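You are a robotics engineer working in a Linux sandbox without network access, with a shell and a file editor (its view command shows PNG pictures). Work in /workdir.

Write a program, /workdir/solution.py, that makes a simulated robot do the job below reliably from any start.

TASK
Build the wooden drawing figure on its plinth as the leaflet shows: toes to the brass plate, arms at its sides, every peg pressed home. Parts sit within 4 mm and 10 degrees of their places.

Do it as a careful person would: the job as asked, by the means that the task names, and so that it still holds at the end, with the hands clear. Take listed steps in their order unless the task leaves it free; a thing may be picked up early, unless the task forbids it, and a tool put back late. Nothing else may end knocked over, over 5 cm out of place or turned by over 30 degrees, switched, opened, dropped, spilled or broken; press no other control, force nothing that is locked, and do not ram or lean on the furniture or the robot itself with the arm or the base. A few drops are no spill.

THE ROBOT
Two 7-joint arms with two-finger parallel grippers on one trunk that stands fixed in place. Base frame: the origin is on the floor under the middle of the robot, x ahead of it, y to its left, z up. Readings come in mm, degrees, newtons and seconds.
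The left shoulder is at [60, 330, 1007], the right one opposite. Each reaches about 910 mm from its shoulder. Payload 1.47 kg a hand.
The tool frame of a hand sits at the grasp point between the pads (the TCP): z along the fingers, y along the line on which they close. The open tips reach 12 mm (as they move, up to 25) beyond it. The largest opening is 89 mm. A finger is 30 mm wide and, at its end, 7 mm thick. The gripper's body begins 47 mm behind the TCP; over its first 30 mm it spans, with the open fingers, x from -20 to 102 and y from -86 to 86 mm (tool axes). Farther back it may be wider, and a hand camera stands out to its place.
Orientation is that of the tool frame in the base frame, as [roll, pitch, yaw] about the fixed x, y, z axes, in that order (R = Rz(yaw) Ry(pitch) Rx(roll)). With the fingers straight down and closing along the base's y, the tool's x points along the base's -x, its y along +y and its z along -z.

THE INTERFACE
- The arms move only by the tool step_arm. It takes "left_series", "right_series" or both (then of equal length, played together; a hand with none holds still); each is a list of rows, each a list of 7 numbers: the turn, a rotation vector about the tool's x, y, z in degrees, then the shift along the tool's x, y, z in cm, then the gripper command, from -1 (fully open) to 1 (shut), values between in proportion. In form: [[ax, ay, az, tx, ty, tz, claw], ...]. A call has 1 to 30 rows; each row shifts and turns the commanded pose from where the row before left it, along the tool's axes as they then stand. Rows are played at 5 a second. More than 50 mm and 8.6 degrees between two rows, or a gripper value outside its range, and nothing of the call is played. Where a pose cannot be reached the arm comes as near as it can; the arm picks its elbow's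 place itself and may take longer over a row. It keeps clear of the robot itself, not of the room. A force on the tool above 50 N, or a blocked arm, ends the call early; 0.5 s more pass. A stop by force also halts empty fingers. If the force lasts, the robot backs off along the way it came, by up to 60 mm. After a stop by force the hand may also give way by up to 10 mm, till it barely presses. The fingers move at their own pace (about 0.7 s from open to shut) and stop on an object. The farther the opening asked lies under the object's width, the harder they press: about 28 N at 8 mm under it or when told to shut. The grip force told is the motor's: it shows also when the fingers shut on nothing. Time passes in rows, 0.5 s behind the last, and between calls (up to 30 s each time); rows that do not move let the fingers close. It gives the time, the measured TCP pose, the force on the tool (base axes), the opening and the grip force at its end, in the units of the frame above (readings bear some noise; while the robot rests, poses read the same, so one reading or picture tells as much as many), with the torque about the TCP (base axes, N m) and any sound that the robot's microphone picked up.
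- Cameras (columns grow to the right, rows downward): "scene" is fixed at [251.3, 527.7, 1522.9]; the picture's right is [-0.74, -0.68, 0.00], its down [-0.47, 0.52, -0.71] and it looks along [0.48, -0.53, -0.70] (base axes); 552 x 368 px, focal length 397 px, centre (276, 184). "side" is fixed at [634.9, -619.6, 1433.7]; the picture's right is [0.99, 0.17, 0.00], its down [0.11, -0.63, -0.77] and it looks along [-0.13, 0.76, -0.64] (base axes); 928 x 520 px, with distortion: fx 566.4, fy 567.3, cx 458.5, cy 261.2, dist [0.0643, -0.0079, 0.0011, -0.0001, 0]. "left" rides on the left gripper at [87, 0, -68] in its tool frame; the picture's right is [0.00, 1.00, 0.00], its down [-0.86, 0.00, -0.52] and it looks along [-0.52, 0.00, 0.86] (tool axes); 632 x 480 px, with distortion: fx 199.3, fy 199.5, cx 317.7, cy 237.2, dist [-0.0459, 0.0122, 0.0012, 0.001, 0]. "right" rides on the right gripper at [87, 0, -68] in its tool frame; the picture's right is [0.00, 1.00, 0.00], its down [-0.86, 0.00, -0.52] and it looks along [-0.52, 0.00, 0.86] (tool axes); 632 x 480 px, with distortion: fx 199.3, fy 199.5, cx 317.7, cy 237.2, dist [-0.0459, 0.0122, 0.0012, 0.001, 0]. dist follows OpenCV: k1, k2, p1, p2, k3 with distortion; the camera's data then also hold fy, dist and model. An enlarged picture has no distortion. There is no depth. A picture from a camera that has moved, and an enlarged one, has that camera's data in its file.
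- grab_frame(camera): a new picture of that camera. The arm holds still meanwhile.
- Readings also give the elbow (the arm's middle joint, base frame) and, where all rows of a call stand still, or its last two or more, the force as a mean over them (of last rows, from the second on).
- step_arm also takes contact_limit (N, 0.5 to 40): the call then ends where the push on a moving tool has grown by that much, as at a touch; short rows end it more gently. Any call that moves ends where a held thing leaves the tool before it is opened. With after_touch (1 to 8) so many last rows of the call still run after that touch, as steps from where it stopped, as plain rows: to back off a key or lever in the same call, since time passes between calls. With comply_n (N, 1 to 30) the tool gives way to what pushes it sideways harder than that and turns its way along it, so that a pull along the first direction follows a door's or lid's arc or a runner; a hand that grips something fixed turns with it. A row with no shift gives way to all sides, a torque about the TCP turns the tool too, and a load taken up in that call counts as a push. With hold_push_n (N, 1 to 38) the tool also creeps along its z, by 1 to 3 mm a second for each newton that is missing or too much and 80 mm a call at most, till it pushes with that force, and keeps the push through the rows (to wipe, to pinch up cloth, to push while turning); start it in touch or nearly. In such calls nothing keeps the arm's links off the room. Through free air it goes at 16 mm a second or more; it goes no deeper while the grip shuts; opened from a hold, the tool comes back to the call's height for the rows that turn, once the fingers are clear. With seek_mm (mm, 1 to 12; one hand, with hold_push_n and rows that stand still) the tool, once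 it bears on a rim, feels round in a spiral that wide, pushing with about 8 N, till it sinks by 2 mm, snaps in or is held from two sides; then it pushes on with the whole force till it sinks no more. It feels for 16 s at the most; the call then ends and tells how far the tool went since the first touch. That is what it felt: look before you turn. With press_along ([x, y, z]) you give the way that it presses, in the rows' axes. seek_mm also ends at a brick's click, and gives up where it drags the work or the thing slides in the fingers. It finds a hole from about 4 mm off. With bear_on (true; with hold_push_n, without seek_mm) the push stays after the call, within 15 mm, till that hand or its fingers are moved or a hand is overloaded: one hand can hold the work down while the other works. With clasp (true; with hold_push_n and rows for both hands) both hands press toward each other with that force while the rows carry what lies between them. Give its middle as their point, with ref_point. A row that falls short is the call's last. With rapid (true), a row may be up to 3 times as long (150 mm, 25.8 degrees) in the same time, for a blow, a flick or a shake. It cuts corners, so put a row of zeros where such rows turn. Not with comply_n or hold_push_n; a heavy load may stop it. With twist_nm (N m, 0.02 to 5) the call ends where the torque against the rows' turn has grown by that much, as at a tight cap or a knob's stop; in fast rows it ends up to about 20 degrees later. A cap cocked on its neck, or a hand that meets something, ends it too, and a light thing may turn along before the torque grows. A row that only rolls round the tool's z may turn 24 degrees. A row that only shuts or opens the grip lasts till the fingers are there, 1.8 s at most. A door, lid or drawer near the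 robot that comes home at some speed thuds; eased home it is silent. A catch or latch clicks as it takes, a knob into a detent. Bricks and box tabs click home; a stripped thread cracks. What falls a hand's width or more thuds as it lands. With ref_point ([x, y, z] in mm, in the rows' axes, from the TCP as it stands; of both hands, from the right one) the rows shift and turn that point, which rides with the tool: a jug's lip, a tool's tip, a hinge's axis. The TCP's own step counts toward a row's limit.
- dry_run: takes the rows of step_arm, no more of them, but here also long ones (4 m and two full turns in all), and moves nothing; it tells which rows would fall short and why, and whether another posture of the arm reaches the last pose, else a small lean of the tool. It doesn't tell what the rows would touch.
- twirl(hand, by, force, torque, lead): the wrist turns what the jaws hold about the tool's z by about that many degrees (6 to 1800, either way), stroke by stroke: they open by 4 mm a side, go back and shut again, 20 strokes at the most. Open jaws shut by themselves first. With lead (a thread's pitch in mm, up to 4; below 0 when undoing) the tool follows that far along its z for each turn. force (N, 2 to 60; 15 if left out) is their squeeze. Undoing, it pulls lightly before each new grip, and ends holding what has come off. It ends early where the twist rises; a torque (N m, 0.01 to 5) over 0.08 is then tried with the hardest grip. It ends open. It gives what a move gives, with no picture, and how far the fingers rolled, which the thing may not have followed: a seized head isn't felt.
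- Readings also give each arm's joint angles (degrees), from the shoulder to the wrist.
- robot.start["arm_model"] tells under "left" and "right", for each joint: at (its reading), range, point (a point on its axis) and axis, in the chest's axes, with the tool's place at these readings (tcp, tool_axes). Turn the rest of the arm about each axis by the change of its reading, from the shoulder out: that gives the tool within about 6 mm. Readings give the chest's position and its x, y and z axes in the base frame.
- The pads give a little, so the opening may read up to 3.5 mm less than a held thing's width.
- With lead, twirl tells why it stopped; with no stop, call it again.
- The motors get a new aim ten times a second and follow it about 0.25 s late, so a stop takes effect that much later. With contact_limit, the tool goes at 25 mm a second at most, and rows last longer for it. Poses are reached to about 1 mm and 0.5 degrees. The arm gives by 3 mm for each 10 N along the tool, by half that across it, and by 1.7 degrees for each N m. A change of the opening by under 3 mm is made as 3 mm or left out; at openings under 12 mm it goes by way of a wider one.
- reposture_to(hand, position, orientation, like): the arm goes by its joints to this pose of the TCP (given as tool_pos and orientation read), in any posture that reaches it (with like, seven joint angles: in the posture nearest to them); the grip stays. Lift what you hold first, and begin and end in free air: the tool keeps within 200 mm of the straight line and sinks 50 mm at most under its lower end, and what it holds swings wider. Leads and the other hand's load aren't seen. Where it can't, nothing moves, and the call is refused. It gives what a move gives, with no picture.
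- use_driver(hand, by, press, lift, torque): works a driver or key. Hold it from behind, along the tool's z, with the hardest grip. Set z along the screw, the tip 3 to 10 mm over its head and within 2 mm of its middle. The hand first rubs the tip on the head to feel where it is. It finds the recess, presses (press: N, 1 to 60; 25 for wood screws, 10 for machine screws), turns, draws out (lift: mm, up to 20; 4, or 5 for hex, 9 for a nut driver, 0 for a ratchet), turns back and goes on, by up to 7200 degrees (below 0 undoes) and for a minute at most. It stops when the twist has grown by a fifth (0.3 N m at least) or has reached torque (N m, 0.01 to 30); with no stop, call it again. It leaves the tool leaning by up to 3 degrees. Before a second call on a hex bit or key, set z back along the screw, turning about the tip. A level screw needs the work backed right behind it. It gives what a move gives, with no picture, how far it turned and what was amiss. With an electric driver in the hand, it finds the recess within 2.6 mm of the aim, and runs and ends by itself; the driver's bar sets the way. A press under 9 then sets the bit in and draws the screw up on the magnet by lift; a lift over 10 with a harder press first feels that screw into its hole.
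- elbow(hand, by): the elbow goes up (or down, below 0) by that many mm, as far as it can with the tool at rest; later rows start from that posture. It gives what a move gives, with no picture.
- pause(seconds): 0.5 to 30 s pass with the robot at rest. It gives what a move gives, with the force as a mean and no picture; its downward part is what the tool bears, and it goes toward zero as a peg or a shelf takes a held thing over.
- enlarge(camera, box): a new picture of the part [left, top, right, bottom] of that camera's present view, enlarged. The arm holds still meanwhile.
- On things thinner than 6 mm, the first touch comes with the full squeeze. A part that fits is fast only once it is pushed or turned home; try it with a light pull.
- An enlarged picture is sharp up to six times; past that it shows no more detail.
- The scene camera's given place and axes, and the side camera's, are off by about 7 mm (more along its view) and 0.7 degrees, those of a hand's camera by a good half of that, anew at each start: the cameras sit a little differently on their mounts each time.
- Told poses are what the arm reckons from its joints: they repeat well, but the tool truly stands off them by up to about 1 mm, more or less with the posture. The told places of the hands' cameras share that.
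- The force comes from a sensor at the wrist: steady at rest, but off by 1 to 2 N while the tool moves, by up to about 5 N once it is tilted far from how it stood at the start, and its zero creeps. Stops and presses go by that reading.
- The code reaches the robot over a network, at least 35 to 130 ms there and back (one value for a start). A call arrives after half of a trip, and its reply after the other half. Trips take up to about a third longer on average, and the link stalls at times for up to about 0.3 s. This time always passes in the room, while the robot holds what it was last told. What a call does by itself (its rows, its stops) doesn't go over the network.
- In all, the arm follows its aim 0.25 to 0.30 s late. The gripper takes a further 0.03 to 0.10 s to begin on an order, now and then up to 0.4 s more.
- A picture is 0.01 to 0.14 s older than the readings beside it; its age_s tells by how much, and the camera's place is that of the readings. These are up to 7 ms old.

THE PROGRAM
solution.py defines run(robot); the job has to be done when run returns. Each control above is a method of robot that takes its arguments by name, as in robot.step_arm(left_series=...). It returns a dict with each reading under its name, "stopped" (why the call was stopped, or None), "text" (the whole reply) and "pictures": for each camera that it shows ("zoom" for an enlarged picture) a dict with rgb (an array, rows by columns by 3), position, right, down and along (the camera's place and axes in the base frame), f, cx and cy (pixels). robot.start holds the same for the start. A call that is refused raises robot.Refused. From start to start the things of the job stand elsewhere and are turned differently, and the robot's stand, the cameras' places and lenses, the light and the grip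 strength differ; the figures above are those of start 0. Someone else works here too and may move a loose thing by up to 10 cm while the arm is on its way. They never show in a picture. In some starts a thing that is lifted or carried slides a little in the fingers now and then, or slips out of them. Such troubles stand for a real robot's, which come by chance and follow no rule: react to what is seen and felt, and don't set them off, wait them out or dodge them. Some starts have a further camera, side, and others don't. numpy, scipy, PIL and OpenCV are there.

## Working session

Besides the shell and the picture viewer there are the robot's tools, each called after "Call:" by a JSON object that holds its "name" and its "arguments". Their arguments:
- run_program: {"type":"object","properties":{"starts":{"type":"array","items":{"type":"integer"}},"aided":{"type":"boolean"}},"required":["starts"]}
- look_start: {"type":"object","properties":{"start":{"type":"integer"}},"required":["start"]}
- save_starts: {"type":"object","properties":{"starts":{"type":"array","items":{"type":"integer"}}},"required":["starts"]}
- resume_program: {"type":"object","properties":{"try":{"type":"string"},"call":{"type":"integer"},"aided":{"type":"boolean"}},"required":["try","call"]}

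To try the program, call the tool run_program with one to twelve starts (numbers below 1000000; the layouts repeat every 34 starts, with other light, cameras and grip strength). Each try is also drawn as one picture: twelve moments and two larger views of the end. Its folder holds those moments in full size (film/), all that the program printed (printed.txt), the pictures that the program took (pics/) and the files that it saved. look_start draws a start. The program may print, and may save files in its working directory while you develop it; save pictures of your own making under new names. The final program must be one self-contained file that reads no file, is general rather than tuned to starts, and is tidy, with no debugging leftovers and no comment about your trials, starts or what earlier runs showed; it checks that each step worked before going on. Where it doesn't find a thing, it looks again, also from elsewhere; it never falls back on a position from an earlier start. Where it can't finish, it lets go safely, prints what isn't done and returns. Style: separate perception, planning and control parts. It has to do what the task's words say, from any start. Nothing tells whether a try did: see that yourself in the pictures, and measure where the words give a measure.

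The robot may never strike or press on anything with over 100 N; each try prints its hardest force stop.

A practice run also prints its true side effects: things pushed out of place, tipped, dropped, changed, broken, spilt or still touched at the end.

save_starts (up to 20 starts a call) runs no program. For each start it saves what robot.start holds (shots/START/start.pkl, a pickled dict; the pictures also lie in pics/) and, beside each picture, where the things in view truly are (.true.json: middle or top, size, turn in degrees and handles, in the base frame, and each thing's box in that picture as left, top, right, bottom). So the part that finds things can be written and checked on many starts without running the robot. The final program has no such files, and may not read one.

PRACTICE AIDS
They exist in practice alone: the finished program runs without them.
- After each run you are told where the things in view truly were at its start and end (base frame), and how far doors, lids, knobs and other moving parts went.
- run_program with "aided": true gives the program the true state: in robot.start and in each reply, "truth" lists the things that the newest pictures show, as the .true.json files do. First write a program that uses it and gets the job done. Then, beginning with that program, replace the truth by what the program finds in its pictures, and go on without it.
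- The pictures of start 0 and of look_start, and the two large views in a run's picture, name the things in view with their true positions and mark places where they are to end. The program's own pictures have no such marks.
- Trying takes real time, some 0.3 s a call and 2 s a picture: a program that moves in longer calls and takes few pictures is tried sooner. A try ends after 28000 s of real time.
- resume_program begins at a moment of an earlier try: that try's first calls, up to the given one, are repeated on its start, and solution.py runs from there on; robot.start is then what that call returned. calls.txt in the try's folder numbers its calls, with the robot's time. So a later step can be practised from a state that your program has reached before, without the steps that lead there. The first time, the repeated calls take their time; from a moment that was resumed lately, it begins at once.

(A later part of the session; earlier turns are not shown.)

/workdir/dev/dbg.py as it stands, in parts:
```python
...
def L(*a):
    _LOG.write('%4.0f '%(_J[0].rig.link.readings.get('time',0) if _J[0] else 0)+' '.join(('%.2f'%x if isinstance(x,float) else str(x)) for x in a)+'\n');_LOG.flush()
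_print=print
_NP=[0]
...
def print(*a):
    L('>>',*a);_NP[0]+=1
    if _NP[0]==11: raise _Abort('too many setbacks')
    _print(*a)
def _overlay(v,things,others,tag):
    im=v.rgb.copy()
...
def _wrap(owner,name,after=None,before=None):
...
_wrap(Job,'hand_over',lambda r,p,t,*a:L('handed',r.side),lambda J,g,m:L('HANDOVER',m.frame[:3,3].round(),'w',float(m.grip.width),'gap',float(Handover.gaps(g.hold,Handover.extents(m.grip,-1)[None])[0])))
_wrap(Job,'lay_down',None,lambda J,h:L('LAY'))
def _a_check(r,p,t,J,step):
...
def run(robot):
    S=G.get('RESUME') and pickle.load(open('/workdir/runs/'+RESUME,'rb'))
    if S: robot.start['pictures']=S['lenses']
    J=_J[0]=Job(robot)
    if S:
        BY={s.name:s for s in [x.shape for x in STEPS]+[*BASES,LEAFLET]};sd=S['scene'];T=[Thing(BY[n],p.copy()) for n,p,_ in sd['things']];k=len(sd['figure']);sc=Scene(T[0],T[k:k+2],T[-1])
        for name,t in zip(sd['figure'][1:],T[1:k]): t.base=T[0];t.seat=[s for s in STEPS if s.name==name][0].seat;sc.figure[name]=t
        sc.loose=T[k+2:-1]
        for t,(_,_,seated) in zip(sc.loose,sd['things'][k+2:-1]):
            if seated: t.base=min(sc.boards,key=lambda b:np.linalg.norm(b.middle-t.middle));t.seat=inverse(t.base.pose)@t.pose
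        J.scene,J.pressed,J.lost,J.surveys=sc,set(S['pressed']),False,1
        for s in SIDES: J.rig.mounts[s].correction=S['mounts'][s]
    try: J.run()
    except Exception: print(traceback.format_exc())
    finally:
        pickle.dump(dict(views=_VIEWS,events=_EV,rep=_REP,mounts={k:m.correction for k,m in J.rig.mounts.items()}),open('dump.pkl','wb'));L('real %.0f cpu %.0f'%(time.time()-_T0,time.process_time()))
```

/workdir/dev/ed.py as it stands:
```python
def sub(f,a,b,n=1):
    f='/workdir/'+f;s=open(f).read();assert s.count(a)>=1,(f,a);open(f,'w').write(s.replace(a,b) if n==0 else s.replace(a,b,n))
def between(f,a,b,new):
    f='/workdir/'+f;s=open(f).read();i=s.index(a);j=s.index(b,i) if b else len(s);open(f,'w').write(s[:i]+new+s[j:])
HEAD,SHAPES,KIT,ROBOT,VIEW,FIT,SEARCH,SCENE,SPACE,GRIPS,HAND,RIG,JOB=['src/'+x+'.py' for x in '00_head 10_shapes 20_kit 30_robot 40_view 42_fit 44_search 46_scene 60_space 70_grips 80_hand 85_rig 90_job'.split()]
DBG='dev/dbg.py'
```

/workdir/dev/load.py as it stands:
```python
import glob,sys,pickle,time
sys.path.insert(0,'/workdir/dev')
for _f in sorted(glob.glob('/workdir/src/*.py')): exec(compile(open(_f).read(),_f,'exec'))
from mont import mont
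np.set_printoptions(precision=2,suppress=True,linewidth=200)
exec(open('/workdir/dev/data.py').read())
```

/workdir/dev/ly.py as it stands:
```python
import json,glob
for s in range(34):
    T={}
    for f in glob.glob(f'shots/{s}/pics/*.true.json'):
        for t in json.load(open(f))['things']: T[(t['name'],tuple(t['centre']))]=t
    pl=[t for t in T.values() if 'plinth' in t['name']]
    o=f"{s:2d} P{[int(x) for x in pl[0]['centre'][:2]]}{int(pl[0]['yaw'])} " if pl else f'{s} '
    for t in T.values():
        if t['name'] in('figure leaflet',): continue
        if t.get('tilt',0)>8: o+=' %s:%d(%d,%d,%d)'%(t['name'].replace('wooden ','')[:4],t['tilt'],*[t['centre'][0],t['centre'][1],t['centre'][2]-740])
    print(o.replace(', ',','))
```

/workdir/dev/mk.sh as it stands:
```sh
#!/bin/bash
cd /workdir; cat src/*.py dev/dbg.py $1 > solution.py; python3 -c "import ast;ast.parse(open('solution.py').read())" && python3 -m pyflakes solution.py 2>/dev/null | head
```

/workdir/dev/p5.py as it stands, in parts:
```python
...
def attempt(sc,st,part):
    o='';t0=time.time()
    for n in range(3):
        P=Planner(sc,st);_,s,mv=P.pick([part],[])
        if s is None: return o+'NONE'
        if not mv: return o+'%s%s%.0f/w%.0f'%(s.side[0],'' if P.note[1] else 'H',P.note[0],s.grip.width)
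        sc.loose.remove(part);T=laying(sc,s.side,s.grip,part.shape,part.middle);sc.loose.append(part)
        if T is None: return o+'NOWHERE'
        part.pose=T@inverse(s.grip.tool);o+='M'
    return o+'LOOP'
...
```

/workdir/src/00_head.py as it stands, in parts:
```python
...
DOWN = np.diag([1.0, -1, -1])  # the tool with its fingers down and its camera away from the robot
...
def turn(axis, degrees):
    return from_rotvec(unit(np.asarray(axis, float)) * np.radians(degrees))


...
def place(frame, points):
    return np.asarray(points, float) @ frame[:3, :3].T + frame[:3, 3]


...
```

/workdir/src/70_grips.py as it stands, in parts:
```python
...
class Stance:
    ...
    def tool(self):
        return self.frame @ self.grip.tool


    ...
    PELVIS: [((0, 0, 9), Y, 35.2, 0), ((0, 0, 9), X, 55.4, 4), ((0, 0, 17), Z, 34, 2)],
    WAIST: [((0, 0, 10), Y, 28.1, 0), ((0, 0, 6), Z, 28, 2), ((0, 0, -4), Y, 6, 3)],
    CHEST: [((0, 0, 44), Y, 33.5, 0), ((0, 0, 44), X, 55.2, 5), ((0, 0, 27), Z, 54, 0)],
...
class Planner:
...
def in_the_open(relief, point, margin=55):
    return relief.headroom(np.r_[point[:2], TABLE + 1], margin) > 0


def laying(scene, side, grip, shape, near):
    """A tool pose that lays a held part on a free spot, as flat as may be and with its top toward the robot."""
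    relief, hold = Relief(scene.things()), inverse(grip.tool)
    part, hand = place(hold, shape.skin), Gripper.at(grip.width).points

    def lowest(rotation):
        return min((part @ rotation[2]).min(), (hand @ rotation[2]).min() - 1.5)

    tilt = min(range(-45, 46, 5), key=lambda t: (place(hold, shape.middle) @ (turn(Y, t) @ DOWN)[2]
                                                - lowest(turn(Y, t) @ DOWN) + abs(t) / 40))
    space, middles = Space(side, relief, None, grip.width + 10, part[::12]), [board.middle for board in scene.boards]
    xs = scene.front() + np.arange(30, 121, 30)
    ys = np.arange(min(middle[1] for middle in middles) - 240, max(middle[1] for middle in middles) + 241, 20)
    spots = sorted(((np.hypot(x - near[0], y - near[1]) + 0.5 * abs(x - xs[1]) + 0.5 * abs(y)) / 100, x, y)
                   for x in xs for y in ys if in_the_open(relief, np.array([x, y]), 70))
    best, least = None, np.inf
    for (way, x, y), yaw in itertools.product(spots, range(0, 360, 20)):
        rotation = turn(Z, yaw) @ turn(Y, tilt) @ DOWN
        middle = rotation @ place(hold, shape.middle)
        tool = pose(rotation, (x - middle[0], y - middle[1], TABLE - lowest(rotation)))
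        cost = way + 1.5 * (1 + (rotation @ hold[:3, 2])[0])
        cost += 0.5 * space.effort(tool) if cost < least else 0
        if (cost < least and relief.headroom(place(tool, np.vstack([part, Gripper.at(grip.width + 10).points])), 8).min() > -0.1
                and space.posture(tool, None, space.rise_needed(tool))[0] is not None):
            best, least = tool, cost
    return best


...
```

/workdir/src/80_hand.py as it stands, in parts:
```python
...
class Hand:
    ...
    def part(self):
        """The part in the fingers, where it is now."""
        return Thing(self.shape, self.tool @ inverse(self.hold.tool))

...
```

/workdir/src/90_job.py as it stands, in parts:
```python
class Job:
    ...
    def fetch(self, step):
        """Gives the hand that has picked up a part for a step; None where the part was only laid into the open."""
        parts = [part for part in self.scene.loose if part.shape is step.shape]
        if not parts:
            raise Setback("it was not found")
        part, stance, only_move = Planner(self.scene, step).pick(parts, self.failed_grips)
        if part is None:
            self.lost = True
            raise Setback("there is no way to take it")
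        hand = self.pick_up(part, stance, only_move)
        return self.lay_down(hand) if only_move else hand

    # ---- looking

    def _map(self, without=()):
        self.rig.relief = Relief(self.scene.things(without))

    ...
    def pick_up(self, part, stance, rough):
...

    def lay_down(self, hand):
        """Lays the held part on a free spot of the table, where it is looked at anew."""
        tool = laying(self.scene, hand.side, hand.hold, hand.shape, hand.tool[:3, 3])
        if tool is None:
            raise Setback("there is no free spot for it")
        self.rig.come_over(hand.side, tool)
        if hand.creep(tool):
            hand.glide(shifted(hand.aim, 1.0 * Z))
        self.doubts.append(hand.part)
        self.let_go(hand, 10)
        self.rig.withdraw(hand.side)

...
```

```bash
cat /tmp/bash_jobs.1000/f57170f0e9bf/stdout /tmp/bash_jobs.1000/f57170f0e9bf/stderr
```

```text
 0  foot@92:lH10/w8 foot@92:lH10/w8 foot@151:lH12/w18 foot@41:l7/w16 foot@41:l8/w16 foot@17:l3/w16 foot@90:Ml8/w16 foot@92:lH13/w8 foot@92:lH13/w8 foot@151:lH13/w18 foot@41:l7/w16 foot@41:l8/w16 foot@17:l5/w16 foot@90:lH14/w18 shin@84:l4/w20 shin@180:lH8/w20 shin@0:l2/w20 thig@84:l3/w26 thig@0:l2/w26 thig@180:lH8/w26 pelv@102:r7/w55 pelv@102:r8/w55 pelv@32:r6/w55 pelv@32:r6/w55 pelv@180:rH10/w35 pelv@0:r2/w35 wais@45:r2/w28 wais@180:rH11/w28 wais@0:r2/w28 ches@82:r8/w55 ches@82:r8/w55 ches@180:rH11/w34 ches@0:r2/w34 neck@63:r6/w15 neck@93:r7/w15 neck@0:r6/w15 neck@180:MMMLOOP arm@80:r3/w20 arm@89:rH12/w16 arm@89:rH12/w16 arm@174:rH9/w14 arm@80:l2/w20 arm@89:rH12/w16 arm@89:rH12/w16 arm@174:rH9/w14 head@77:r2/w28 head@180:rH11/w28 head@0:r1/w28 -86
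 3  foot@92:lH10/w8 foot@92:lH10/w8 foot@151:lH13/w18 foot@41:l7/w16 foot@41:l5/w16 foot@17:l3/w16 foot@90:l4/w16 foot@92:lH12/w8 foot@92:lH12/w8 foot@151:lH13/w18 foot@41:l6/w16 foot@41:l7/w16 foot@17:l4/w16 foot@90:l7/w16 shin@84:l4/w19 shin@180:lH8/w20 shin@0:l1/w20 thig@84:l3/w26 thig@0:l1/w26 thig@180:lH8/w26 pelv@102:r8/w55 pelv@102:r8/w55 pelv@32:r6/w55 pelv@32:r6/w55 pelv@180:rH9/w35 pelv@0:r2/w35 wais@45:r2/w28 wais@180:rH11/w28 wais@0:r2/w28 ches@82:r8/w55 ches@82:r8/w55 ches@180:rH11/w34 ches@0:r2/w34 neck@63:r6/w15 neck@93:r7/w15 neck@0:r6/w15 neck@180:MMMLOOP arm@80:rH8/w16 arm@89:rH12/w16 arm@89:rH12/w16 arm@174:rH9/w14 arm@80:r2/w20 arm@89:rH12/w16 arm@89:rH12/w16 arm@174:rH9/w14 head@77:r2/w28 head@180:rH11/w28 head@0:r1/w28 86
 6  foot@92:lH10/w8 foot@92:lH10/w8 foot@151:lH12/w18 foot@41:l6/w16 foot@41:l7/w16 foot@17:l3/w16 foot@90:MlH18/w30 foot@92:lH13/w8 foot@92:lH13/w8 foot@151:lH13/w18 foot@41:l6/w16 foot@41:l6/w16 foot@17:l5/w16 foot@90:lH13/w18 shin@84:l5/w20 shin@180:lH9/w20 shin@0:l2/w20 thig@84:l4/w26 thig@0:l2/w26 thig@180:lH8/w26 pelv@102:r8/w55 pelv@102:r8/w55 pelv@32:r6/w55 pelv@32:r6/w55 pelv@180:rH10/w35 pelv@0:r2/w35 wais@45:r3/w28 wais@180:rH11/w28 wais@0:r3/w28 ches@82:r8/w55 ches@82:r8/w55 ches@180:rH11/w34 ches@0:r2/w34 neck@63:r6/w15 neck@93:r8/w15 neck@0:r6/w15 neck@180:MMMLOOP arm@80:r2/w20 arm@89:rH12/w16 arm@89:rH12/w16 arm@174:rH9/w14 arm@80:l2/w20 arm@89:rH12/w16 arm@89:rH12/w16 arm@174:rH9/w14 head@77:r2/w28 head@180:rH11/w28 head@0:r2/w28 -92
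 9  foot@92:lH10/w8 foot@92:lH10/w8 foot@151:lH13/w18 foot@41:l7/w16 foot@41:lH17/w39 foot@17:l3/w16 foot@90:l8/w16 foot@92:lH13/w8 foot@92:lH13/w8 foot@151:lH13/w18 foot@41:l7/w16 foot@41:l6/w16 foot@17:l4/w16 foot@90:l5/w16 shin@84:l4/w20 shin@180:lH8/w20 shin@0:l2/w20 thig@84:l3/w26 thig@0:l2/w26 thig@180:l5/w26 pelv@102:rH12/w55 pelv@102:r10/w55 pelv@32:r6/w55 pelv@32:r6/w55 pelv@180:r6/w35 pelv@0:r2/w35 wais@45:r2/w28 wais@180:rH11/w28 wais@0:r2/w28 ches@82:r8/w55 ches@82:r8/w55 ches@180:rH12/w34 ches@0:r2/w34 neck@63:r6/w15 neck@93:r8/w15 neck@0:r6/w15 neck@180:MMMLOOP arm@80:rH9/w16 arm@89:rH12/w16 arm@89:rH12/w16 arm@174:rH9/w14 arm@80:r2/w20 arm@89:rH12/w16 arm@89:rH12/w16 arm@174:rH9/w14 head@77:r2/w28 head@180:rH11/w28 head@0:r1/w28 16
12  foot@92:lH11/w8 foot@92:lH11/w8 foot@151:lH13/w18 foot@41:l6/w16 foot@41:l8/w16 foot@17:l3/w16 foot@90:lH13/w18 foot@92:lH13/w8 foot@92:lH13/w8 foot@151:lH13/w18 foot@41:l9/w16 foot@41:l8/w16 foot@17:l5/w16 foot@90:MlH14/w18 shin@84:l4/w20 shin@180:lH8/w20 shin@0:l2/w20 thig@84:l3/w26 thig@0:l2/w26 thig@180:l5/w26 pelv@102:rH13/w55 pelv@102:rH12/w55 pelv@32:MMMLOOP pelv@32:MMMLOOP pelv@180:r7/w35 pelv@0:r2/w35 wais@45:r3/w28 wais@180:rH11/w28 wais@0:r2/w28 ches@82:rH11/w54 ches@82:l10/w55 ches@180:rH12/w34 ches@0:r2/w34 neck@63:r6/w15 neck@93:r8/w15 neck@0:r6/w15 neck@180:MMMLOOP arm@80:r2/w20 arm@89:rH12/w16 arm@89:rH12/w16 arm@174:rH9/w14 arm@80:rH9/w16 arm@89:rH12/w16 arm@89:rH12/w16 arm@174:rH9/w14 head@77:r2/w28 head@180:rH11/w28 head@0:r2/w28 -159
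15  foot@92:lH10/w8 foot@92:lH10/w8 foot@151:lH12/w18 foot@41:l7/w16 foot@41:l8/w16 foot@17:l3/w16 foot@90:l4/w16 foot@92:lH13/w8 foot@92:lH13/w8 foot@151:lH13/w18 foot@41:l7/w16 foot@41:lH19/w39 foot@17:l4/w16 foot@90:l5/w16 shin@84:l4/w19 shin@180:lH8/w20 shin@0:l2/w20 thig@84:l3/w26 thig@0:l2/w26 thig@180:l5/w26 pelv@102:r8/w55 pelv@102:r8/w55 pelv@32:r6/w55 pelv@32:r6/w55 pelv@180:r6/w35 pelv@0:r2/w35 wais@45:r2/w28 wais@180:rH11/w28 wais@0:r2/w28 ches@82:r8/w55 ches@82:r8/w55 ches@180:rH11/w55 ches@0:r2/w34 neck@63:r6/w15 neck@93:r8/w15 neck@0:r6/w15 neck@180:MMMLOOP arm@80:rH9/w16 arm@89:rH12/w16 arm@89:rH12/w16 arm@174:rH9/w14 arm@80:r2/w20 arm@89:rH12/w16 arm@89:rH12/w16 arm@174:rH9/w14 head@77:r2/w28 head@180:rH11/w28 head@0:r2/w28 1
18  foot@92:lH9/w8 foot@92:lH9/w8 foot@151:lH12/w18 foot@41:l6/w16 foot@41:l5/w16 foot@17:l3/w16 foot@90:lH13/w18 foot@92:lH12/w8 foot@92:lH12/w8 foot@151:lH13/w18 foot@41:l6/w16 foot@41:l6/w16 foot@17:l5/w16 foot@90:r8/w16 shin@84:l4/w19 shin@180:lH8/w20 shin@0:l1/w20 thig@84:l3/w26 thig@0:l1/w26 thig@180:r5/w26 pelv@102:r8/w55 pelv@102:r8/w55 pelv@32:r6/w55 pelv@32:r6/w55 pelv@180:rH9/w35 pelv@0:r1/w35 wais@45:r2/w28 wais@180:rH12/w28 wais@0:r1/w28 ches@82:r8/w55 ches@82:r8/w55 ches@180:rH11/w34 ches@0:r1/w34 neck@63:r6/w15 neck@93:r7/w15 neck@0:r3/w15 neck@180:MMMLOOP arm@80:r2/w20 arm@89:rH12/w16 arm@89:rH12/w16 arm@174:rH9/w14 arm@80:rH8/w16 arm@89:rH12/w16 arm@89:rH12/w16 arm@174:rH9/w14 head@77:r2/w28 head@180:rH11/w28 head@0:r1/w28 -122
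21  foot@92:lH10/w8 foot@92:lH10/w8 foot@151:lH13/w18 foot@41:l6/w16 foot@41:l6/w16 foot@17:l3/w16 foot@90:l4/w16 foot@92:lH13/w8 foot@92:lH13/w8 foot@151:lH13/w18 foot@41:l5/w16 foot@41:l6/w16 foot@17:l5/w16 foot@90:lH13/w18 shin@84:l4/w19 shin@180:lH8/w20 shin@0:l1/w20 thig@84:l3/w26 thig@0:l1/w26 thig@180:l5/w26 pelv@102:rH12/w55 pelv@102:r8/w55 pelv@32:r6/w55 pelv@32:r6/w55 pelv@180:r6/w35 pelv@0:r2/w35 wais@45:r2/w28 wais@180:rH11/w28 wais@0:r2/w28 ches@82:r8/w55 ches@82:r8/w55 ches@180:rH11/w55 ches@0:r2/w34 neck@63:r6/w15 neck@93:r7/w15 neck@0:r6/w15 neck@180:MMMLOOP arm@80:r2/w20 arm@89:rH12/w16 arm@89:rH12/w16 arm@174:rH9/w14 arm@80:rH10/w16 arm@89:rH12/w16 arm@89:rH12/w16 arm@174:rH9/w14 head@77:r2/w28 head@180:rH11/w28 head@0:r1/w28 -174
27  foot@92:lH10/w8 foot@92:lH10/w8 foot@151:lH12/w18 foot@41:l7/w16 foot@41:l9/w39 foot@17:l3/w16 foot@90:Ml8/w16 foot@92:lH13/w8 foot@92:lH13/w8 foot@151:lH13/w18 foot@41:l7/w16 foot@41:l6/w16 foot@17:l5/w16 foot@90:lH14/w18 shin@84:l4/w20 shin@180:lH8/w20 shin@0:l2/w20 thig@84:l3/w26 thig@0:l1/w26 thig@180:lH8/w26 pelv@102:r8/w55 pelv@102:r8/w55 pelv@32:r6/w55 pelv@32:r6/w55 pelv@180:rH10/w35 pelv@0:r2/w35 wais@45:r2/w28 wais@180:rH11/w28 wais@0:r2/w28 ches@82:r8/w55 ches@82:r8/w55 ches@180:rH11/w34 ches@0:r2/w34 neck@63:r6/w15 neck@93:r7/w15 neck@0:r6/w15 neck@180:MMMLOOP arm@80:r3/w20 arm@89:rH12/w16 arm@89:rH12/w16 arm@174:rH9/w14 arm@80:rH8/w16 arm@89:rH12/w16 arm@89:rH12/w16 arm@174:rH9/w14 head@77:r2/w28 head@180:rH11/w28 head@0:r1/w28 -83
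30  foot@92:lH10/w8 foot@92:lH9/w8 foot@151:lH12/w18 foot@41:l5/w16 foot@41:l6/w16 foot@17:l3/w16 foot@90:lH13/w18 foot@92:lH13/w8 foot@92:lH13/w8 foot@151:lH13/w18 foot@41:l6/w16 foot@41:l6/w16 foot@17:l5/w16 foot@90:l8/w16 shin@84:l4/w20 shin@180:lH8/w20 shin@0:l1/w20 thig@84:l3/w26 thig@0:l1/w26 thig@180:lH8/w26 pelv@102:r8/w55 pelv@102:r8/w55 pelv@32:r6/w55 pelv@32:r6/w55 pelv@180:rH9/w35 pelv@0:r2/w35 wais@45:r2/w28 wais@180:rH11/w28 wais@0:r2/w28 ches@82:r8/w55 ches@82:r8/w55 ches@180:rH11/w34 ches@0:r2/w34 neck@63:r6/w15 neck@93:r7/w15 neck@0:r5/w15 neck@180:MMMLOOP arm@80:r2/w20 arm@89:rH12/w16 arm@89:rH12/w16 arm@174:rH9/w14 arm@80:l2/w20 arm@89:rH12/w16 arm@89:rH12/w16 arm@174:rH9/w14 head@77:r2/w28 head@180:rH11/w28 head@0:r1/w28 -89

real	10m9.632s
user	19m59.163s
sys	0m2.346s
```

```bash
cd /workdir; cat > /tmp/e.py <<'EOF'
exec(open('/workdir/dev/ed.py').read())
sub(GRIPS,'((0, 0, -4), Y, 6,','((0, 0, -5.2), Y, 6,',0)
sub(GRIPS,'''def laying(scene, side, grip, shape, near):
    """A tool pose that lays a held part on a free spot, as flat as may be and with its top toward the robot."""
''','''def laying(scene, side, grip, shape, near, tilts):
    """A tool pose that lays a held part on a free spot, as flat as some tilts allow and with its top toward the robot."""
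''')
sub(GRIPS,'''    tilt = min(range(-45, 46, 5), key=lambda t: (place(hold, shape.middle) @ (turn(Y, t) @ DOWN)[2]
                                                - lowest(turn(Y, t) @ DOWN) + abs(t) / 40))
''','''    tilt = min(tilts, key=lambda t: place(hold, shape.middle) @ (turn(Y, t) @ DOWN)[2] - lowest(turn(Y, t) @ DOWN) + abs(t) / 40)
''')
sub(JOB,'''        hand = self.pick_up(part, stance, only_move)
        return self.lay_down(hand) if only_move else hand
''','''        hand = self.pick_up(part, stance, only_move)
        if not only_move:
            return hand
        if in_the_open(self.rig.relief, part.middle):
            return self.lay_down(hand, [self.rig.random.choice((-45, 0, 45))])  # so that it comes to rest in another way
        return self.lay_down(hand)
''')
sub(JOB,'''    def lay_down(self, hand):''','''    def lay_down(self, hand, tilts=range(-45, 46, 5)):''')
sub(JOB,'''hand.shape, hand.tool[:3, 3])''','''hand.shape, hand.tool[:3, 3], tilts)''')
sub(DBG,"_wrap(Job,'lay_down',None,lambda J,h:L('LAY'))","_wrap(Job,'lay_down',None,lambda J,h,*a:L('LAY',*a))")
sub(DBG,"    except Exception: print(traceback.format_exc())\n","    except _Abort: _print('ABORT')\n    except Exception: L(traceback.format_exc());_print(traceback.format_exc()[-700:])\n")
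sub(DBG,"    _print(*a)\n","    if _NP[0]<7 or 'built' in a[0] or 'Not done' in a[0]: _print(*a)\n")
EOF
python3 /tmp/e.py; sed -i 's/part.shape,part.middle)/part.shape,part.middle,range(-45,46,5))/' dev/p5.py; python3 dev/p5.py '[0]' '[9]'; python3 dev/ly.py; dev/mk.sh
```

```text
 0  neck@63:r6/w15 neck@93:r7/w15 neck@0:r6/w15 neck@180:rH15/w6 -86
 0 P[665,15]-86  shin:85(518,261,9) foot:94(553,82,9) thig:85(679,283,12) wais:53(601,-33,11)
 1 P[621,-47]27  shin:85(539,251,9) shin:85(600,230,9) thig:85(692,242,12) wais:54(544,-89,11) ches:109(701,-332,25)
 2 P[589,-20]-103  foot:94(480,89,9) shin:85(611,289,9) thig:85(525,281,12) ches:82(692,-300,14)
 3 P[603,95]86  shin:85(510,358,9) foot:94(697,381,9) shin:85(520,194,9)
 4 P[595,-59]-102  foot:94(458,213,9) shin:85(459,70,9) thig:85(620,239,12) wais:111(453,-202,15) ches:82(657,-366,14)
 5 P[647,89]-95  foot:94(554,167,9) shin:85(514,341,9) foot:124(599,376,10) wais:111(523,9,15) ches:82(646,-159,31) neck:97(522,-76,7)
 6 P[692,76]-92  foot:94(577,193,9) shin:85(565,350,9) shin:85(731,386,9) thig:85(615,386,12) ches:81(696,-214,16)
 7 P[610,45]-86  foot:94(516,124,9) thig:85(573,328,12)
 8 P[710,-125]-88  foot:94(674,200,9) shin:85(588,-31,9) thig:85(631,193,12)
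 9 P[674,-11]16  shin:85(764,274,9) shin:85(562,284,9) thig:85(691,296,12) wais:180(532,-139,14) ches:46(669,-298,25) neck:97(570,-291,7)
10 P[646,-21]-122  shin:85(515,262,9) shin:85(531,82,9) ches:82(650,-307,16)
11 P[713,33]-87  foot:94(657,341,9) shin:85(706,356,9) foot:94(532,308,9) shin:85(609,130,9) wais:54(574,-46,11) ches:108(637,-253,24) neck:97(552,-100,7)
12 P[693,40]-159  foot:94(634,346,9) foot:94(604,206,9) shin:85(634,136,9) thig:85(594,294,12) ches:82(802,-264,15) neck:92(615,-166,7)
13 P[650,-65]152  foot:94(646,245,9) shin:85(579,226,9) foot:94(712,235,9) ches:82(676,-305,31) neck:92(618,-351,7)
14 P[609,-38]-165 
15 P[679,13]1  foot:94(563,238,9) thig:85(558,108,12) ches:82(728,-305,14)
16 P[695,46]-2  foot:94(570,204,9) thig:85(556,310,12) ches:82(699,-234,31)
17 P[638,59]102  foot:94(554,218,9) shin:85(684,341,9) ches:82(708,-281,14) neck:92(553,-199,7)
18 P[542,-13]-122  foot:94(551,300,9) shin:85(463,214,9) foot:94(474,107,9) shin:85(430,138,9) neck:92(469,-177,7)
19 P[713,-86]-93  shin:85(580,230,9) shin:85(661,246,9) thig:85(615,23,12) wais:112(551,-144,15) ches:114(711,-348,26) neck:92(562,-219,7)
20 P[663,-69]-100  foot:94(749,242,9) thig:85(768,159,12) thig:85(667,239,12) ches:116(693,-345,26)
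21 P[635,66]-174  foot:94(691,375,9) ches:82(634,-174,31)
22 P[656,-81]-87  foot:94(612,241,9) shin:85(531,35,9) foot:94(502,116,9) ches:82(653,-358,14)
23 P[704,-13]-88  foot:124(576,276,10) shin:85(591,80,9) thig:85(733,285,12) wais:180(534,-106,14) ches:82(682,-311,14)
24 P[551,86]-11  foot:94(518,412,9) shin:85(645,381,9) wais:107(461,-100,14) ches:82(620,-227,14) neck:92(533,-17,7)
25 P[609,-108]-152  foot:94(662,176,9) thig:85(728,114,12) thig:85(478,72,12)
26 P[705,-63]-97  shin:85(716,235,9) thig:85(773,153,12) foot:94(567,123,9) wais:53(564,-75,11) ches:98(699,-348,24)
27 P[660,23]-83  foot:94(628,327,9) ches:82(658,-260,14) neck:180(522,-152,11)
28 P[543,47]161  foot:94(597,330,9) thig:45(677,281,27) foot:94(463,171,9) wais:111(481,-95,15) ches:55(621,-251,23)
29 P[605,-6]-88  foot:121(489,80,10) thig:85(560,280,12)
30 P[599,56]-89  thig:85(668,258,12) foot:94(499,340,9) ches:82(616,-254,14) neck:97(468,-134,7)
31 P[707,-84]-87  foot:94(558,86,9) shin:85(662,212,26) foot:121(619,227,10) thig:85(550,152,12) neck:92(561,-261,7)
32 P[617,2]9  shin:85(513,268,9) wais:54(514,-137,11) ches:62(731,-271,21)
33 P[659,34]-86  foot:94(510,306,9) shin:85(517,136,9) wais:73(590,-56,12) ches:111(663,-251,25)
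```

Call:
{"name": "run_program", "arguments": {"starts": [5,9,11,27,28,31], "aided": true}}

```text
start 5: the program ran to its end; ended at 1779 s after 1342 calls; force stops 0; side effects: none; picture: runs/038_start5/film.png
truly, at the start (base frame, mm): figure plinth middle [647.0, 89.0, 749.0], turned -95.0 degrees; wooden pelvis middle [615.0, -60.0, 770.0], turned -90.0 degrees; wooden arm middle [681.0, -70.0, 840.0], turned 90.0 degrees; wooden arm middle [681.0, -130.0, 840.0], turned -90.0 degrees; wooden foot middle [554.0, 167.0, 749.0], turned -115.0 degrees; wooden shin middle [514.0, 341.0, 749.0], turned 157.0 degrees; wooden thigh middle [670.0, 320.0, 786.0], turned -90.0 degrees; wooden foot middle [599.0, 376.0, 750.0], turned 109.0 degrees; wooden shin middle [670.0, 240.0, 785.0], turned -90.0 degrees; wooden thigh middle [615.0, 240.0, 786.0], turned -90.0 degrees; waist ball middle [523.0, 9.0, 755.0], turned 62.0 degrees; wooden chest piece middle [646.0, -159.0, 771.0], turned -86.0 degrees; wooden neck middle [522.0, -76.0, 747.0], turned -90.0 degrees; wooden head middle [557.0, -155.0, 771.0], turned -90.0 degrees; leg board middle [615.0, 280.0, 748.0], turned -90.0 degrees
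truly, at the end (base frame, mm): figure plinth middle [646.0, 89.0, 749.0], turned -95.0 degrees; wooden pelvis middle [646.0, 89.0, 923.0], turned -95.0 degrees; wooden arm middle [649.0, 119.0, 956.0], turned 83.0 degrees; wooden arm middle [643.0, 60.0, 956.0], turned -95.0 degrees; wooden foot middle [637.0, 106.0, 765.0], turned -96.0 degrees; wooden shin middle [645.0, 73.0, 808.0], turned 70.0 degrees; wooden thigh middle [645.0, 73.0, 873.0], turned -156.0 degrees; wooden foot middle [634.0, 74.0, 765.0], turned -95.0 degrees; wooden shin middle [648.0, 105.0, 808.0], turned -94.0 degrees; wooden thigh middle [648.0, 105.0, 873.0], turned -111.0 degrees; waist ball middle [646.0, 89.0, 950.0], turned 147.0 degrees; wooden chest piece middle [646.0, 89.0, 991.0], turned 84.0 degrees; wooden neck middle [646.0, 89.0, 1022.0], turned 59.0 degrees; wooden head middle [646.0, 89.0, 1048.0], turned -80.0 degrees
pelvis: the left hand was held up: stopped in row 6 (left hand): the held thing left the tool; the commanded pose is now the measured one
The figure is built.

start 9: the program ran to its end; ended at 1611 s after 1273 calls; force stops 0; side effects: none; picture: runs/038_start9/film.png
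truly, at the start (base frame, mm): figure plinth middle [674.0, -11.0, 749.0], turned 16.0 degrees; wooden pelvis middle [665.0, -160.0, 770.0], turned -90.0 degrees; wooden arm middle [731.0, -170.0, 840.0], turned 90.0 degrees; wooden arm middle [731.0, -230.0, 840.0], turned -90.0 degrees; wooden foot middle [605.0, 237.0, 764.0], turned -93.0 degrees; wooden shin middle [764.0, 274.0, 749.0], turned -149.0 degrees; wooden thigh middle [719.0, 230.0, 786.0], turned -93.0 degrees; wooden foot middle [600.0, 157.0, 764.0], turned -93.0 degrees; wooden shin middle [562.0, 284.0, 749.0], turned 158.0 degrees; wooden thigh middle [691.0, 296.0, 752.0], turned 52.0 degrees; waist ball middle [532.0, -139.0, 754.0], turned 30.0 degrees; wooden chest piece middle [669.0, -298.0, 765.0], turned 176.0 degrees; wooden neck middle [570.0, -291.0, 747.0], turned 82.0 degrees; wooden head middle [607.0, -255.0, 771.0], turned -90.0 degrees
truly, at the end (base frame, mm): figure plinth middle [674.0, -11.0, 749.0], turned 16.0 degrees; wooden pelvis middle [674.0, -11.0, 923.0], turned 16.0 degrees; wooden arm middle [703.0, -2.0, 956.0], turned 16.0 degrees; wooden arm middle [646.0, -19.0, 956.0], turned -162.0 degrees; wooden foot middle [661.0, -25.0, 765.0], turned 15.0 degrees; wooden shin middle [689.0, -6.0, 808.0], turned 136.0 degrees; wooden thigh middle [689.0, -6.0, 873.0], turned -120.0 degrees; wooden foot middle [692.0, -17.0, 765.0], turned 13.0 degrees; wooden shin middle [659.0, -15.0, 808.0], turned -179.0 degrees; wooden thigh middle [659.0, -15.0, 873.0], turned 165.0 degrees; waist ball middle [674.0, -11.0, 950.0], turned -21.0 degrees; wooden chest piece middle [674.0, -11.0, 991.0], turned -164.0 degrees; wooden neck middle [674.0, -11.0, 1022.0], turned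 -111.0 degrees; wooden head middle [674.0, -11.0, 1048.0], turned -74.0 degrees
neck: it is not where it was seen
The figure is built.

start 11: the program ran to its end; ended at 1246 s after 905 calls; force stops 0; side effects: none; picture: runs/038_start11/film.png
truly, at the start (base frame, mm): figure plinth middle [713.0, 33.0, 749.0], turned -87.0 degrees; wooden pelvis middle [650.0, -109.0, 770.0], turned -93.0 degrees; wooden arm middle [715.0, -123.0, 840.0], turned 87.0 degrees; wooden arm middle [712.0, -182.0, 840.0], turned -93.0 degrees; wooden foot middle [657.0, 341.0, 749.0], turned 73.0 degrees; wooden shin middle [706.0, 356.0, 749.0], turned 87.0 degrees; wooden thigh middle [707.0, 287.0, 786.0], turned -85.0 degrees; wooden foot middle [532.0, 308.0, 749.0], turned 140.0 degrees; wooden shin middle [609.0, 130.0, 749.0], turned -84.0 degrees; wooden thigh middle [660.0, 202.0, 786.0], turned -85.0 degrees; waist ball middle [574.0, -46.0, 751.0], turned 129.0 degrees; wooden chest piece middle [637.0, -253.0, 764.0], turned -5.0 degrees; wooden neck middle [552.0, -100.0, 747.0], turned -115.0 degrees; wooden head middle [587.0, -201.0, 771.0], turned -93.0 degrees; trunk board middle [648.0, -149.0, 821.0], turned -93.0 degrees
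truly, at the end (base frame, mm): figure plinth middle [713.0, 33.0, 749.0], turned -87.0 degrees; wooden pelvis middle [650.0, -109.0, 770.0], turned -93.0 degrees; wooden arm middle [715.0, -123.0, 840.0], turned 87.0 degrees; wooden arm middle [712.0, -182.0, 840.0], turned -93.0 degrees; wooden foot middle [657.0, 341.0, 749.0], turned 73.0 degrees; wooden shin middle [706.0, 356.0, 749.0], turned 87.0 degrees; wooden thigh middle [707.0, 287.0, 786.0], turned -85.0 degrees; wooden foot middle [703.0, 16.0, 765.0], turned -87.0 degrees; wooden shin middle [609.0, 130.0, 749.0], turned -84.0 degrees; wooden thigh middle [660.0, 202.0, 786.0], turned -85.0 degrees; waist ball middle [574.0, -46.0, 751.0], turned 129.0 degrees; wooden chest piece middle [637.0, -253.0, 764.0], turned -5.0 degrees; wooden neck middle [552.0, -100.0, 747.0], turned -115.0 degrees; wooden head middle [587.0, -201.0, 771.0], turned -93.0 degrees; trunk board middle [648.0, -149.0, 821.0], turned -93.0 degrees
foot: there is no way to take it
foot: there is no way to take it
foot: there is no way to take it
foot: there is no way to take it
foot: there is no way to take it
foot: there is no way to take it
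ABORT

start 27: the program ran to its end; ended at 1871 s after 1382 calls; force stops 0; side effects: none; picture: runs/038_start27/film.png
truly, at the start (base frame, mm): figure plinth middle [660.0, 23.0, 749.0], turned -83.0 degrees; wooden pelvis middle [615.0, -110.0, 770.0], turned -90.0 degrees; wooden arm middle [681.0, -120.0, 840.0], turned 90.0 degrees; wooden arm middle [681.0, -180.0, 840.0], turned -90.0 degrees; wooden foot middle [628.0, 327.0, 749.0], turned 18.0 degrees; wooden shin middle [615.0, 250.0, 785.0], turned -90.0 degrees; wooden thigh middle [670.0, 250.0, 786.0], turned -90.0 degrees; wooden foot middle [537.0, 223.0, 764.0], turned 68.0 degrees; wooden shin middle [670.0, 170.0, 785.0], turned -90.0 degrees; wooden thigh middle [615.0, 170.0, 786.0], turned -90.0 degrees; waist ball middle [557.0, -95.0, 763.0], turned -90.0 degrees; wooden chest piece middle [658.0, -260.0, 754.0], turned -80.0 degrees; wooden neck middle [522.0, -152.0, 751.0], turned -110.0 degrees; wooden head middle [557.0, -205.0, 771.0], turned -90.0 degrees; trunk board middle [615.0, -150.0, 821.0], turned -90.0 degrees; leg board middle [615.0, 210.0, 748.0], turned -90.0 degrees
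truly, at the end (base frame, mm): figure plinth middle [660.0, 23.0, 749.0], turned -83.0 degrees; wooden pelvis middle [615.0, -110.0, 770.0], turned -90.0 degrees; wooden arm middle [681.0, -120.0, 840.0], turned 90.0 degrees; wooden arm middle [681.0, -180.0, 840.0], turned -90.0 degrees; wooden foot middle [651.0, 5.0, 765.0], turned -83.0 degrees; wooden shin middle [615.0, 250.0, 785.0], turned -90.0 degrees; wooden thigh middle [670.0, 250.0, 786.0], turned -90.0 degrees; wooden foot middle [537.0, 223.0, 764.0], turned 68.0 degrees; wooden shin middle [670.0, 170.0, 785.0], turned -90.0 degrees; wooden thigh middle [615.0, 170.0, 786.0], turned -90.0 degrees; waist ball middle [557.0, -95.0, 763.0], turned -90.0 degrees; wooden chest piece middle [658.0, -260.0, 754.0], turned -80.0 degrees; wooden neck middle [522.0, -152.0, 751.0], turned -110.0 degrees; wooden head middle [557.0, -205.0, 771.0], turned -90.0 degrees; leg board middle [615.0, 210.0, 748.0], turned -90.0 degrees; figure leaflet middle [832.0, 230.0, 873.0], turned -90.0 degrees
foot: it was not found
foot: it was not found
foot: it was not found
foot: it was not found
foot: it was not found
foot: it was not found
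ABORT

start 28: the program ran to its end; ended at 1919 s after 1470 calls; force stops 0; side effects: none; picture: runs/038_start28/film.png
truly, at the start (base frame, mm): figure plinth middle [543.0, 47.0, 749.0], turned 161.0 degrees; wooden pelvis middle [578.0, -106.0, 770.0], turned -91.0 degrees; wooden arm middle [644.0, -118.0, 840.0], turned 89.0 degrees; wooden arm middle [642.0, -177.0, 840.0], turned -91.0 degrees; wooden foot middle [597.0, 330.0, 749.0], turned -146.0 degrees; wooden shin middle [565.0, 270.0, 785.0], turned -90.0 degrees; wooden thigh middle [677.0, 281.0, 767.0], turned 78.0 degrees; wooden foot middle [463.0, 171.0, 749.0], turned 152.0 degrees; wooden shin middle [620.0, 190.0, 785.0], turned -90.0 degrees; wooden thigh middle [565.0, 190.0, 786.0], turned -90.0 degrees; waist ball middle [481.0, -95.0, 755.0], turned 164.0 degrees; wooden chest piece middle [621.0, -251.0, 763.0], turned -162.0 degrees; wooden neck middle [519.0, -145.0, 760.0], turned -91.0 degrees; wooden head middle [518.0, -200.0, 771.0], turned -91.0 degrees; trunk board middle [577.0, -146.0, 821.0], turned -91.0 degrees; leg board middle [565.0, 230.0, 748.0], turned -90.0 degrees
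truly, at the end (base frame, mm): figure plinth middle [543.0, 48.0, 749.0], turned 161.0 degrees; wooden pelvis middle [543.0, 47.0, 923.0], turned -19.0 degrees; wooden arm middle [515.0, 57.0, 956.0], turned 160.0 degrees; wooden arm middle [571.0, 38.0, 956.0], turned -18.0 degrees; wooden foot middle [531.0, 63.0, 765.0], turned 161.0 degrees; wooden shin middle [558.0, 42.0, 808.0], turned -124.0 degrees; wooden thigh middle [528.0, 53.0, 873.0], turned 80.0 degrees; wooden foot middle [561.0, 52.0, 765.0], turned 161.0 degrees; wooden shin middle [528.0, 53.0, 808.0], turned -50.0 degrees; wooden thigh middle [558.0, 42.0, 873.0], turned -110.0 degrees; waist ball middle [543.0, 47.0, 950.0], turned 52.0 degrees; wooden chest piece middle [543.0, 47.0, 991.0], turned 161.0 degrees; wooden neck middle [543.0, 47.0, 1022.0], turned -80.0 degrees; wooden head middle [542.0, 47.0, 1048.0], turned -68.0 degrees; leg board middle [565.0, 230.0, 748.0], turned -90.0 degrees
waist ball: it was not found
waist ball: it was not found
waist ball: it was not found
waist ball: it was not found
The figure is built.

start 31: the program ran to its end; ended at 1492 s after 1204 calls; force stops 0; side effects: none; picture: runs/038_start31/film.png
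truly, at the start (base frame, mm): figure plinth middle [707.0, -84.0, 749.0], turned -87.0 degrees; wooden pelvis middle [665.0, -210.0, 770.0], turned -90.0 degrees; wooden arm middle [731.0, -220.0, 840.0], turned 90.0 degrees; wooden arm middle [731.0, -280.0, 840.0], turned -90.0 degrees; wooden foot middle [558.0, 86.0, 749.0], turned 124.0 degrees; wooden shin middle [662.0, 212.0, 766.0], turned -19.0 degrees; wooden thigh middle [720.0, 170.0, 786.0], turned -90.0 degrees; wooden foot middle [619.0, 227.0, 750.0], turned 118.0 degrees; wooden shin middle [720.0, 90.0, 785.0], turned -90.0 degrees; wooden thigh middle [550.0, 152.0, 752.0], turned 164.0 degrees; waist ball middle [607.0, -195.0, 763.0], turned -90.0 degrees; wooden chest piece middle [665.0, -295.0, 784.0], turned -90.0 degrees; wooden neck middle [561.0, -261.0, 747.0], turned 170.0 degrees; wooden head middle [607.0, -305.0, 771.0], turned -90.0 degrees; leg board middle [665.0, 130.0, 748.0], turned -90.0 degrees; figure leaflet middle [882.0, 120.0, 873.0], turned -89.0 degrees
truly, at the end (base frame, mm): figure plinth middle [707.0, -84.0, 749.0], turned -87.0 degrees; wooden pelvis middle [707.0, -84.0, 923.0], turned 93.0 degrees; wooden arm middle [705.0, -54.0, 956.0], turned 96.0 degrees; wooden arm middle [709.0, -114.0, 956.0], turned -87.0 degrees; wooden foot middle [697.0, -101.0, 765.0], turned -86.0 degrees; wooden shin middle [706.0, -68.0, 808.0], turned -12.0 degrees; wooden thigh middle [708.0, -100.0, 873.0], turned -117.0 degrees; wooden foot middle [696.0, -69.0, 765.0], turned -87.0 degrees; wooden shin middle [708.0, -100.0, 808.0], turned -101.0 degrees; wooden thigh middle [706.0, -68.0, 873.0], turned 109.0 degrees; waist ball middle [707.0, -84.0, 950.0],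 turned -132.0 degrees; wooden chest piece middle [707.0, -84.0, 991.0], turned -87.0 degrees; wooden neck middle [707.0, -84.0, 1022.0], turned -105.0 degrees; wooden head middle [707.0, -84.0, 1048.0], turned -73.0 degrees
The figure is built.
```

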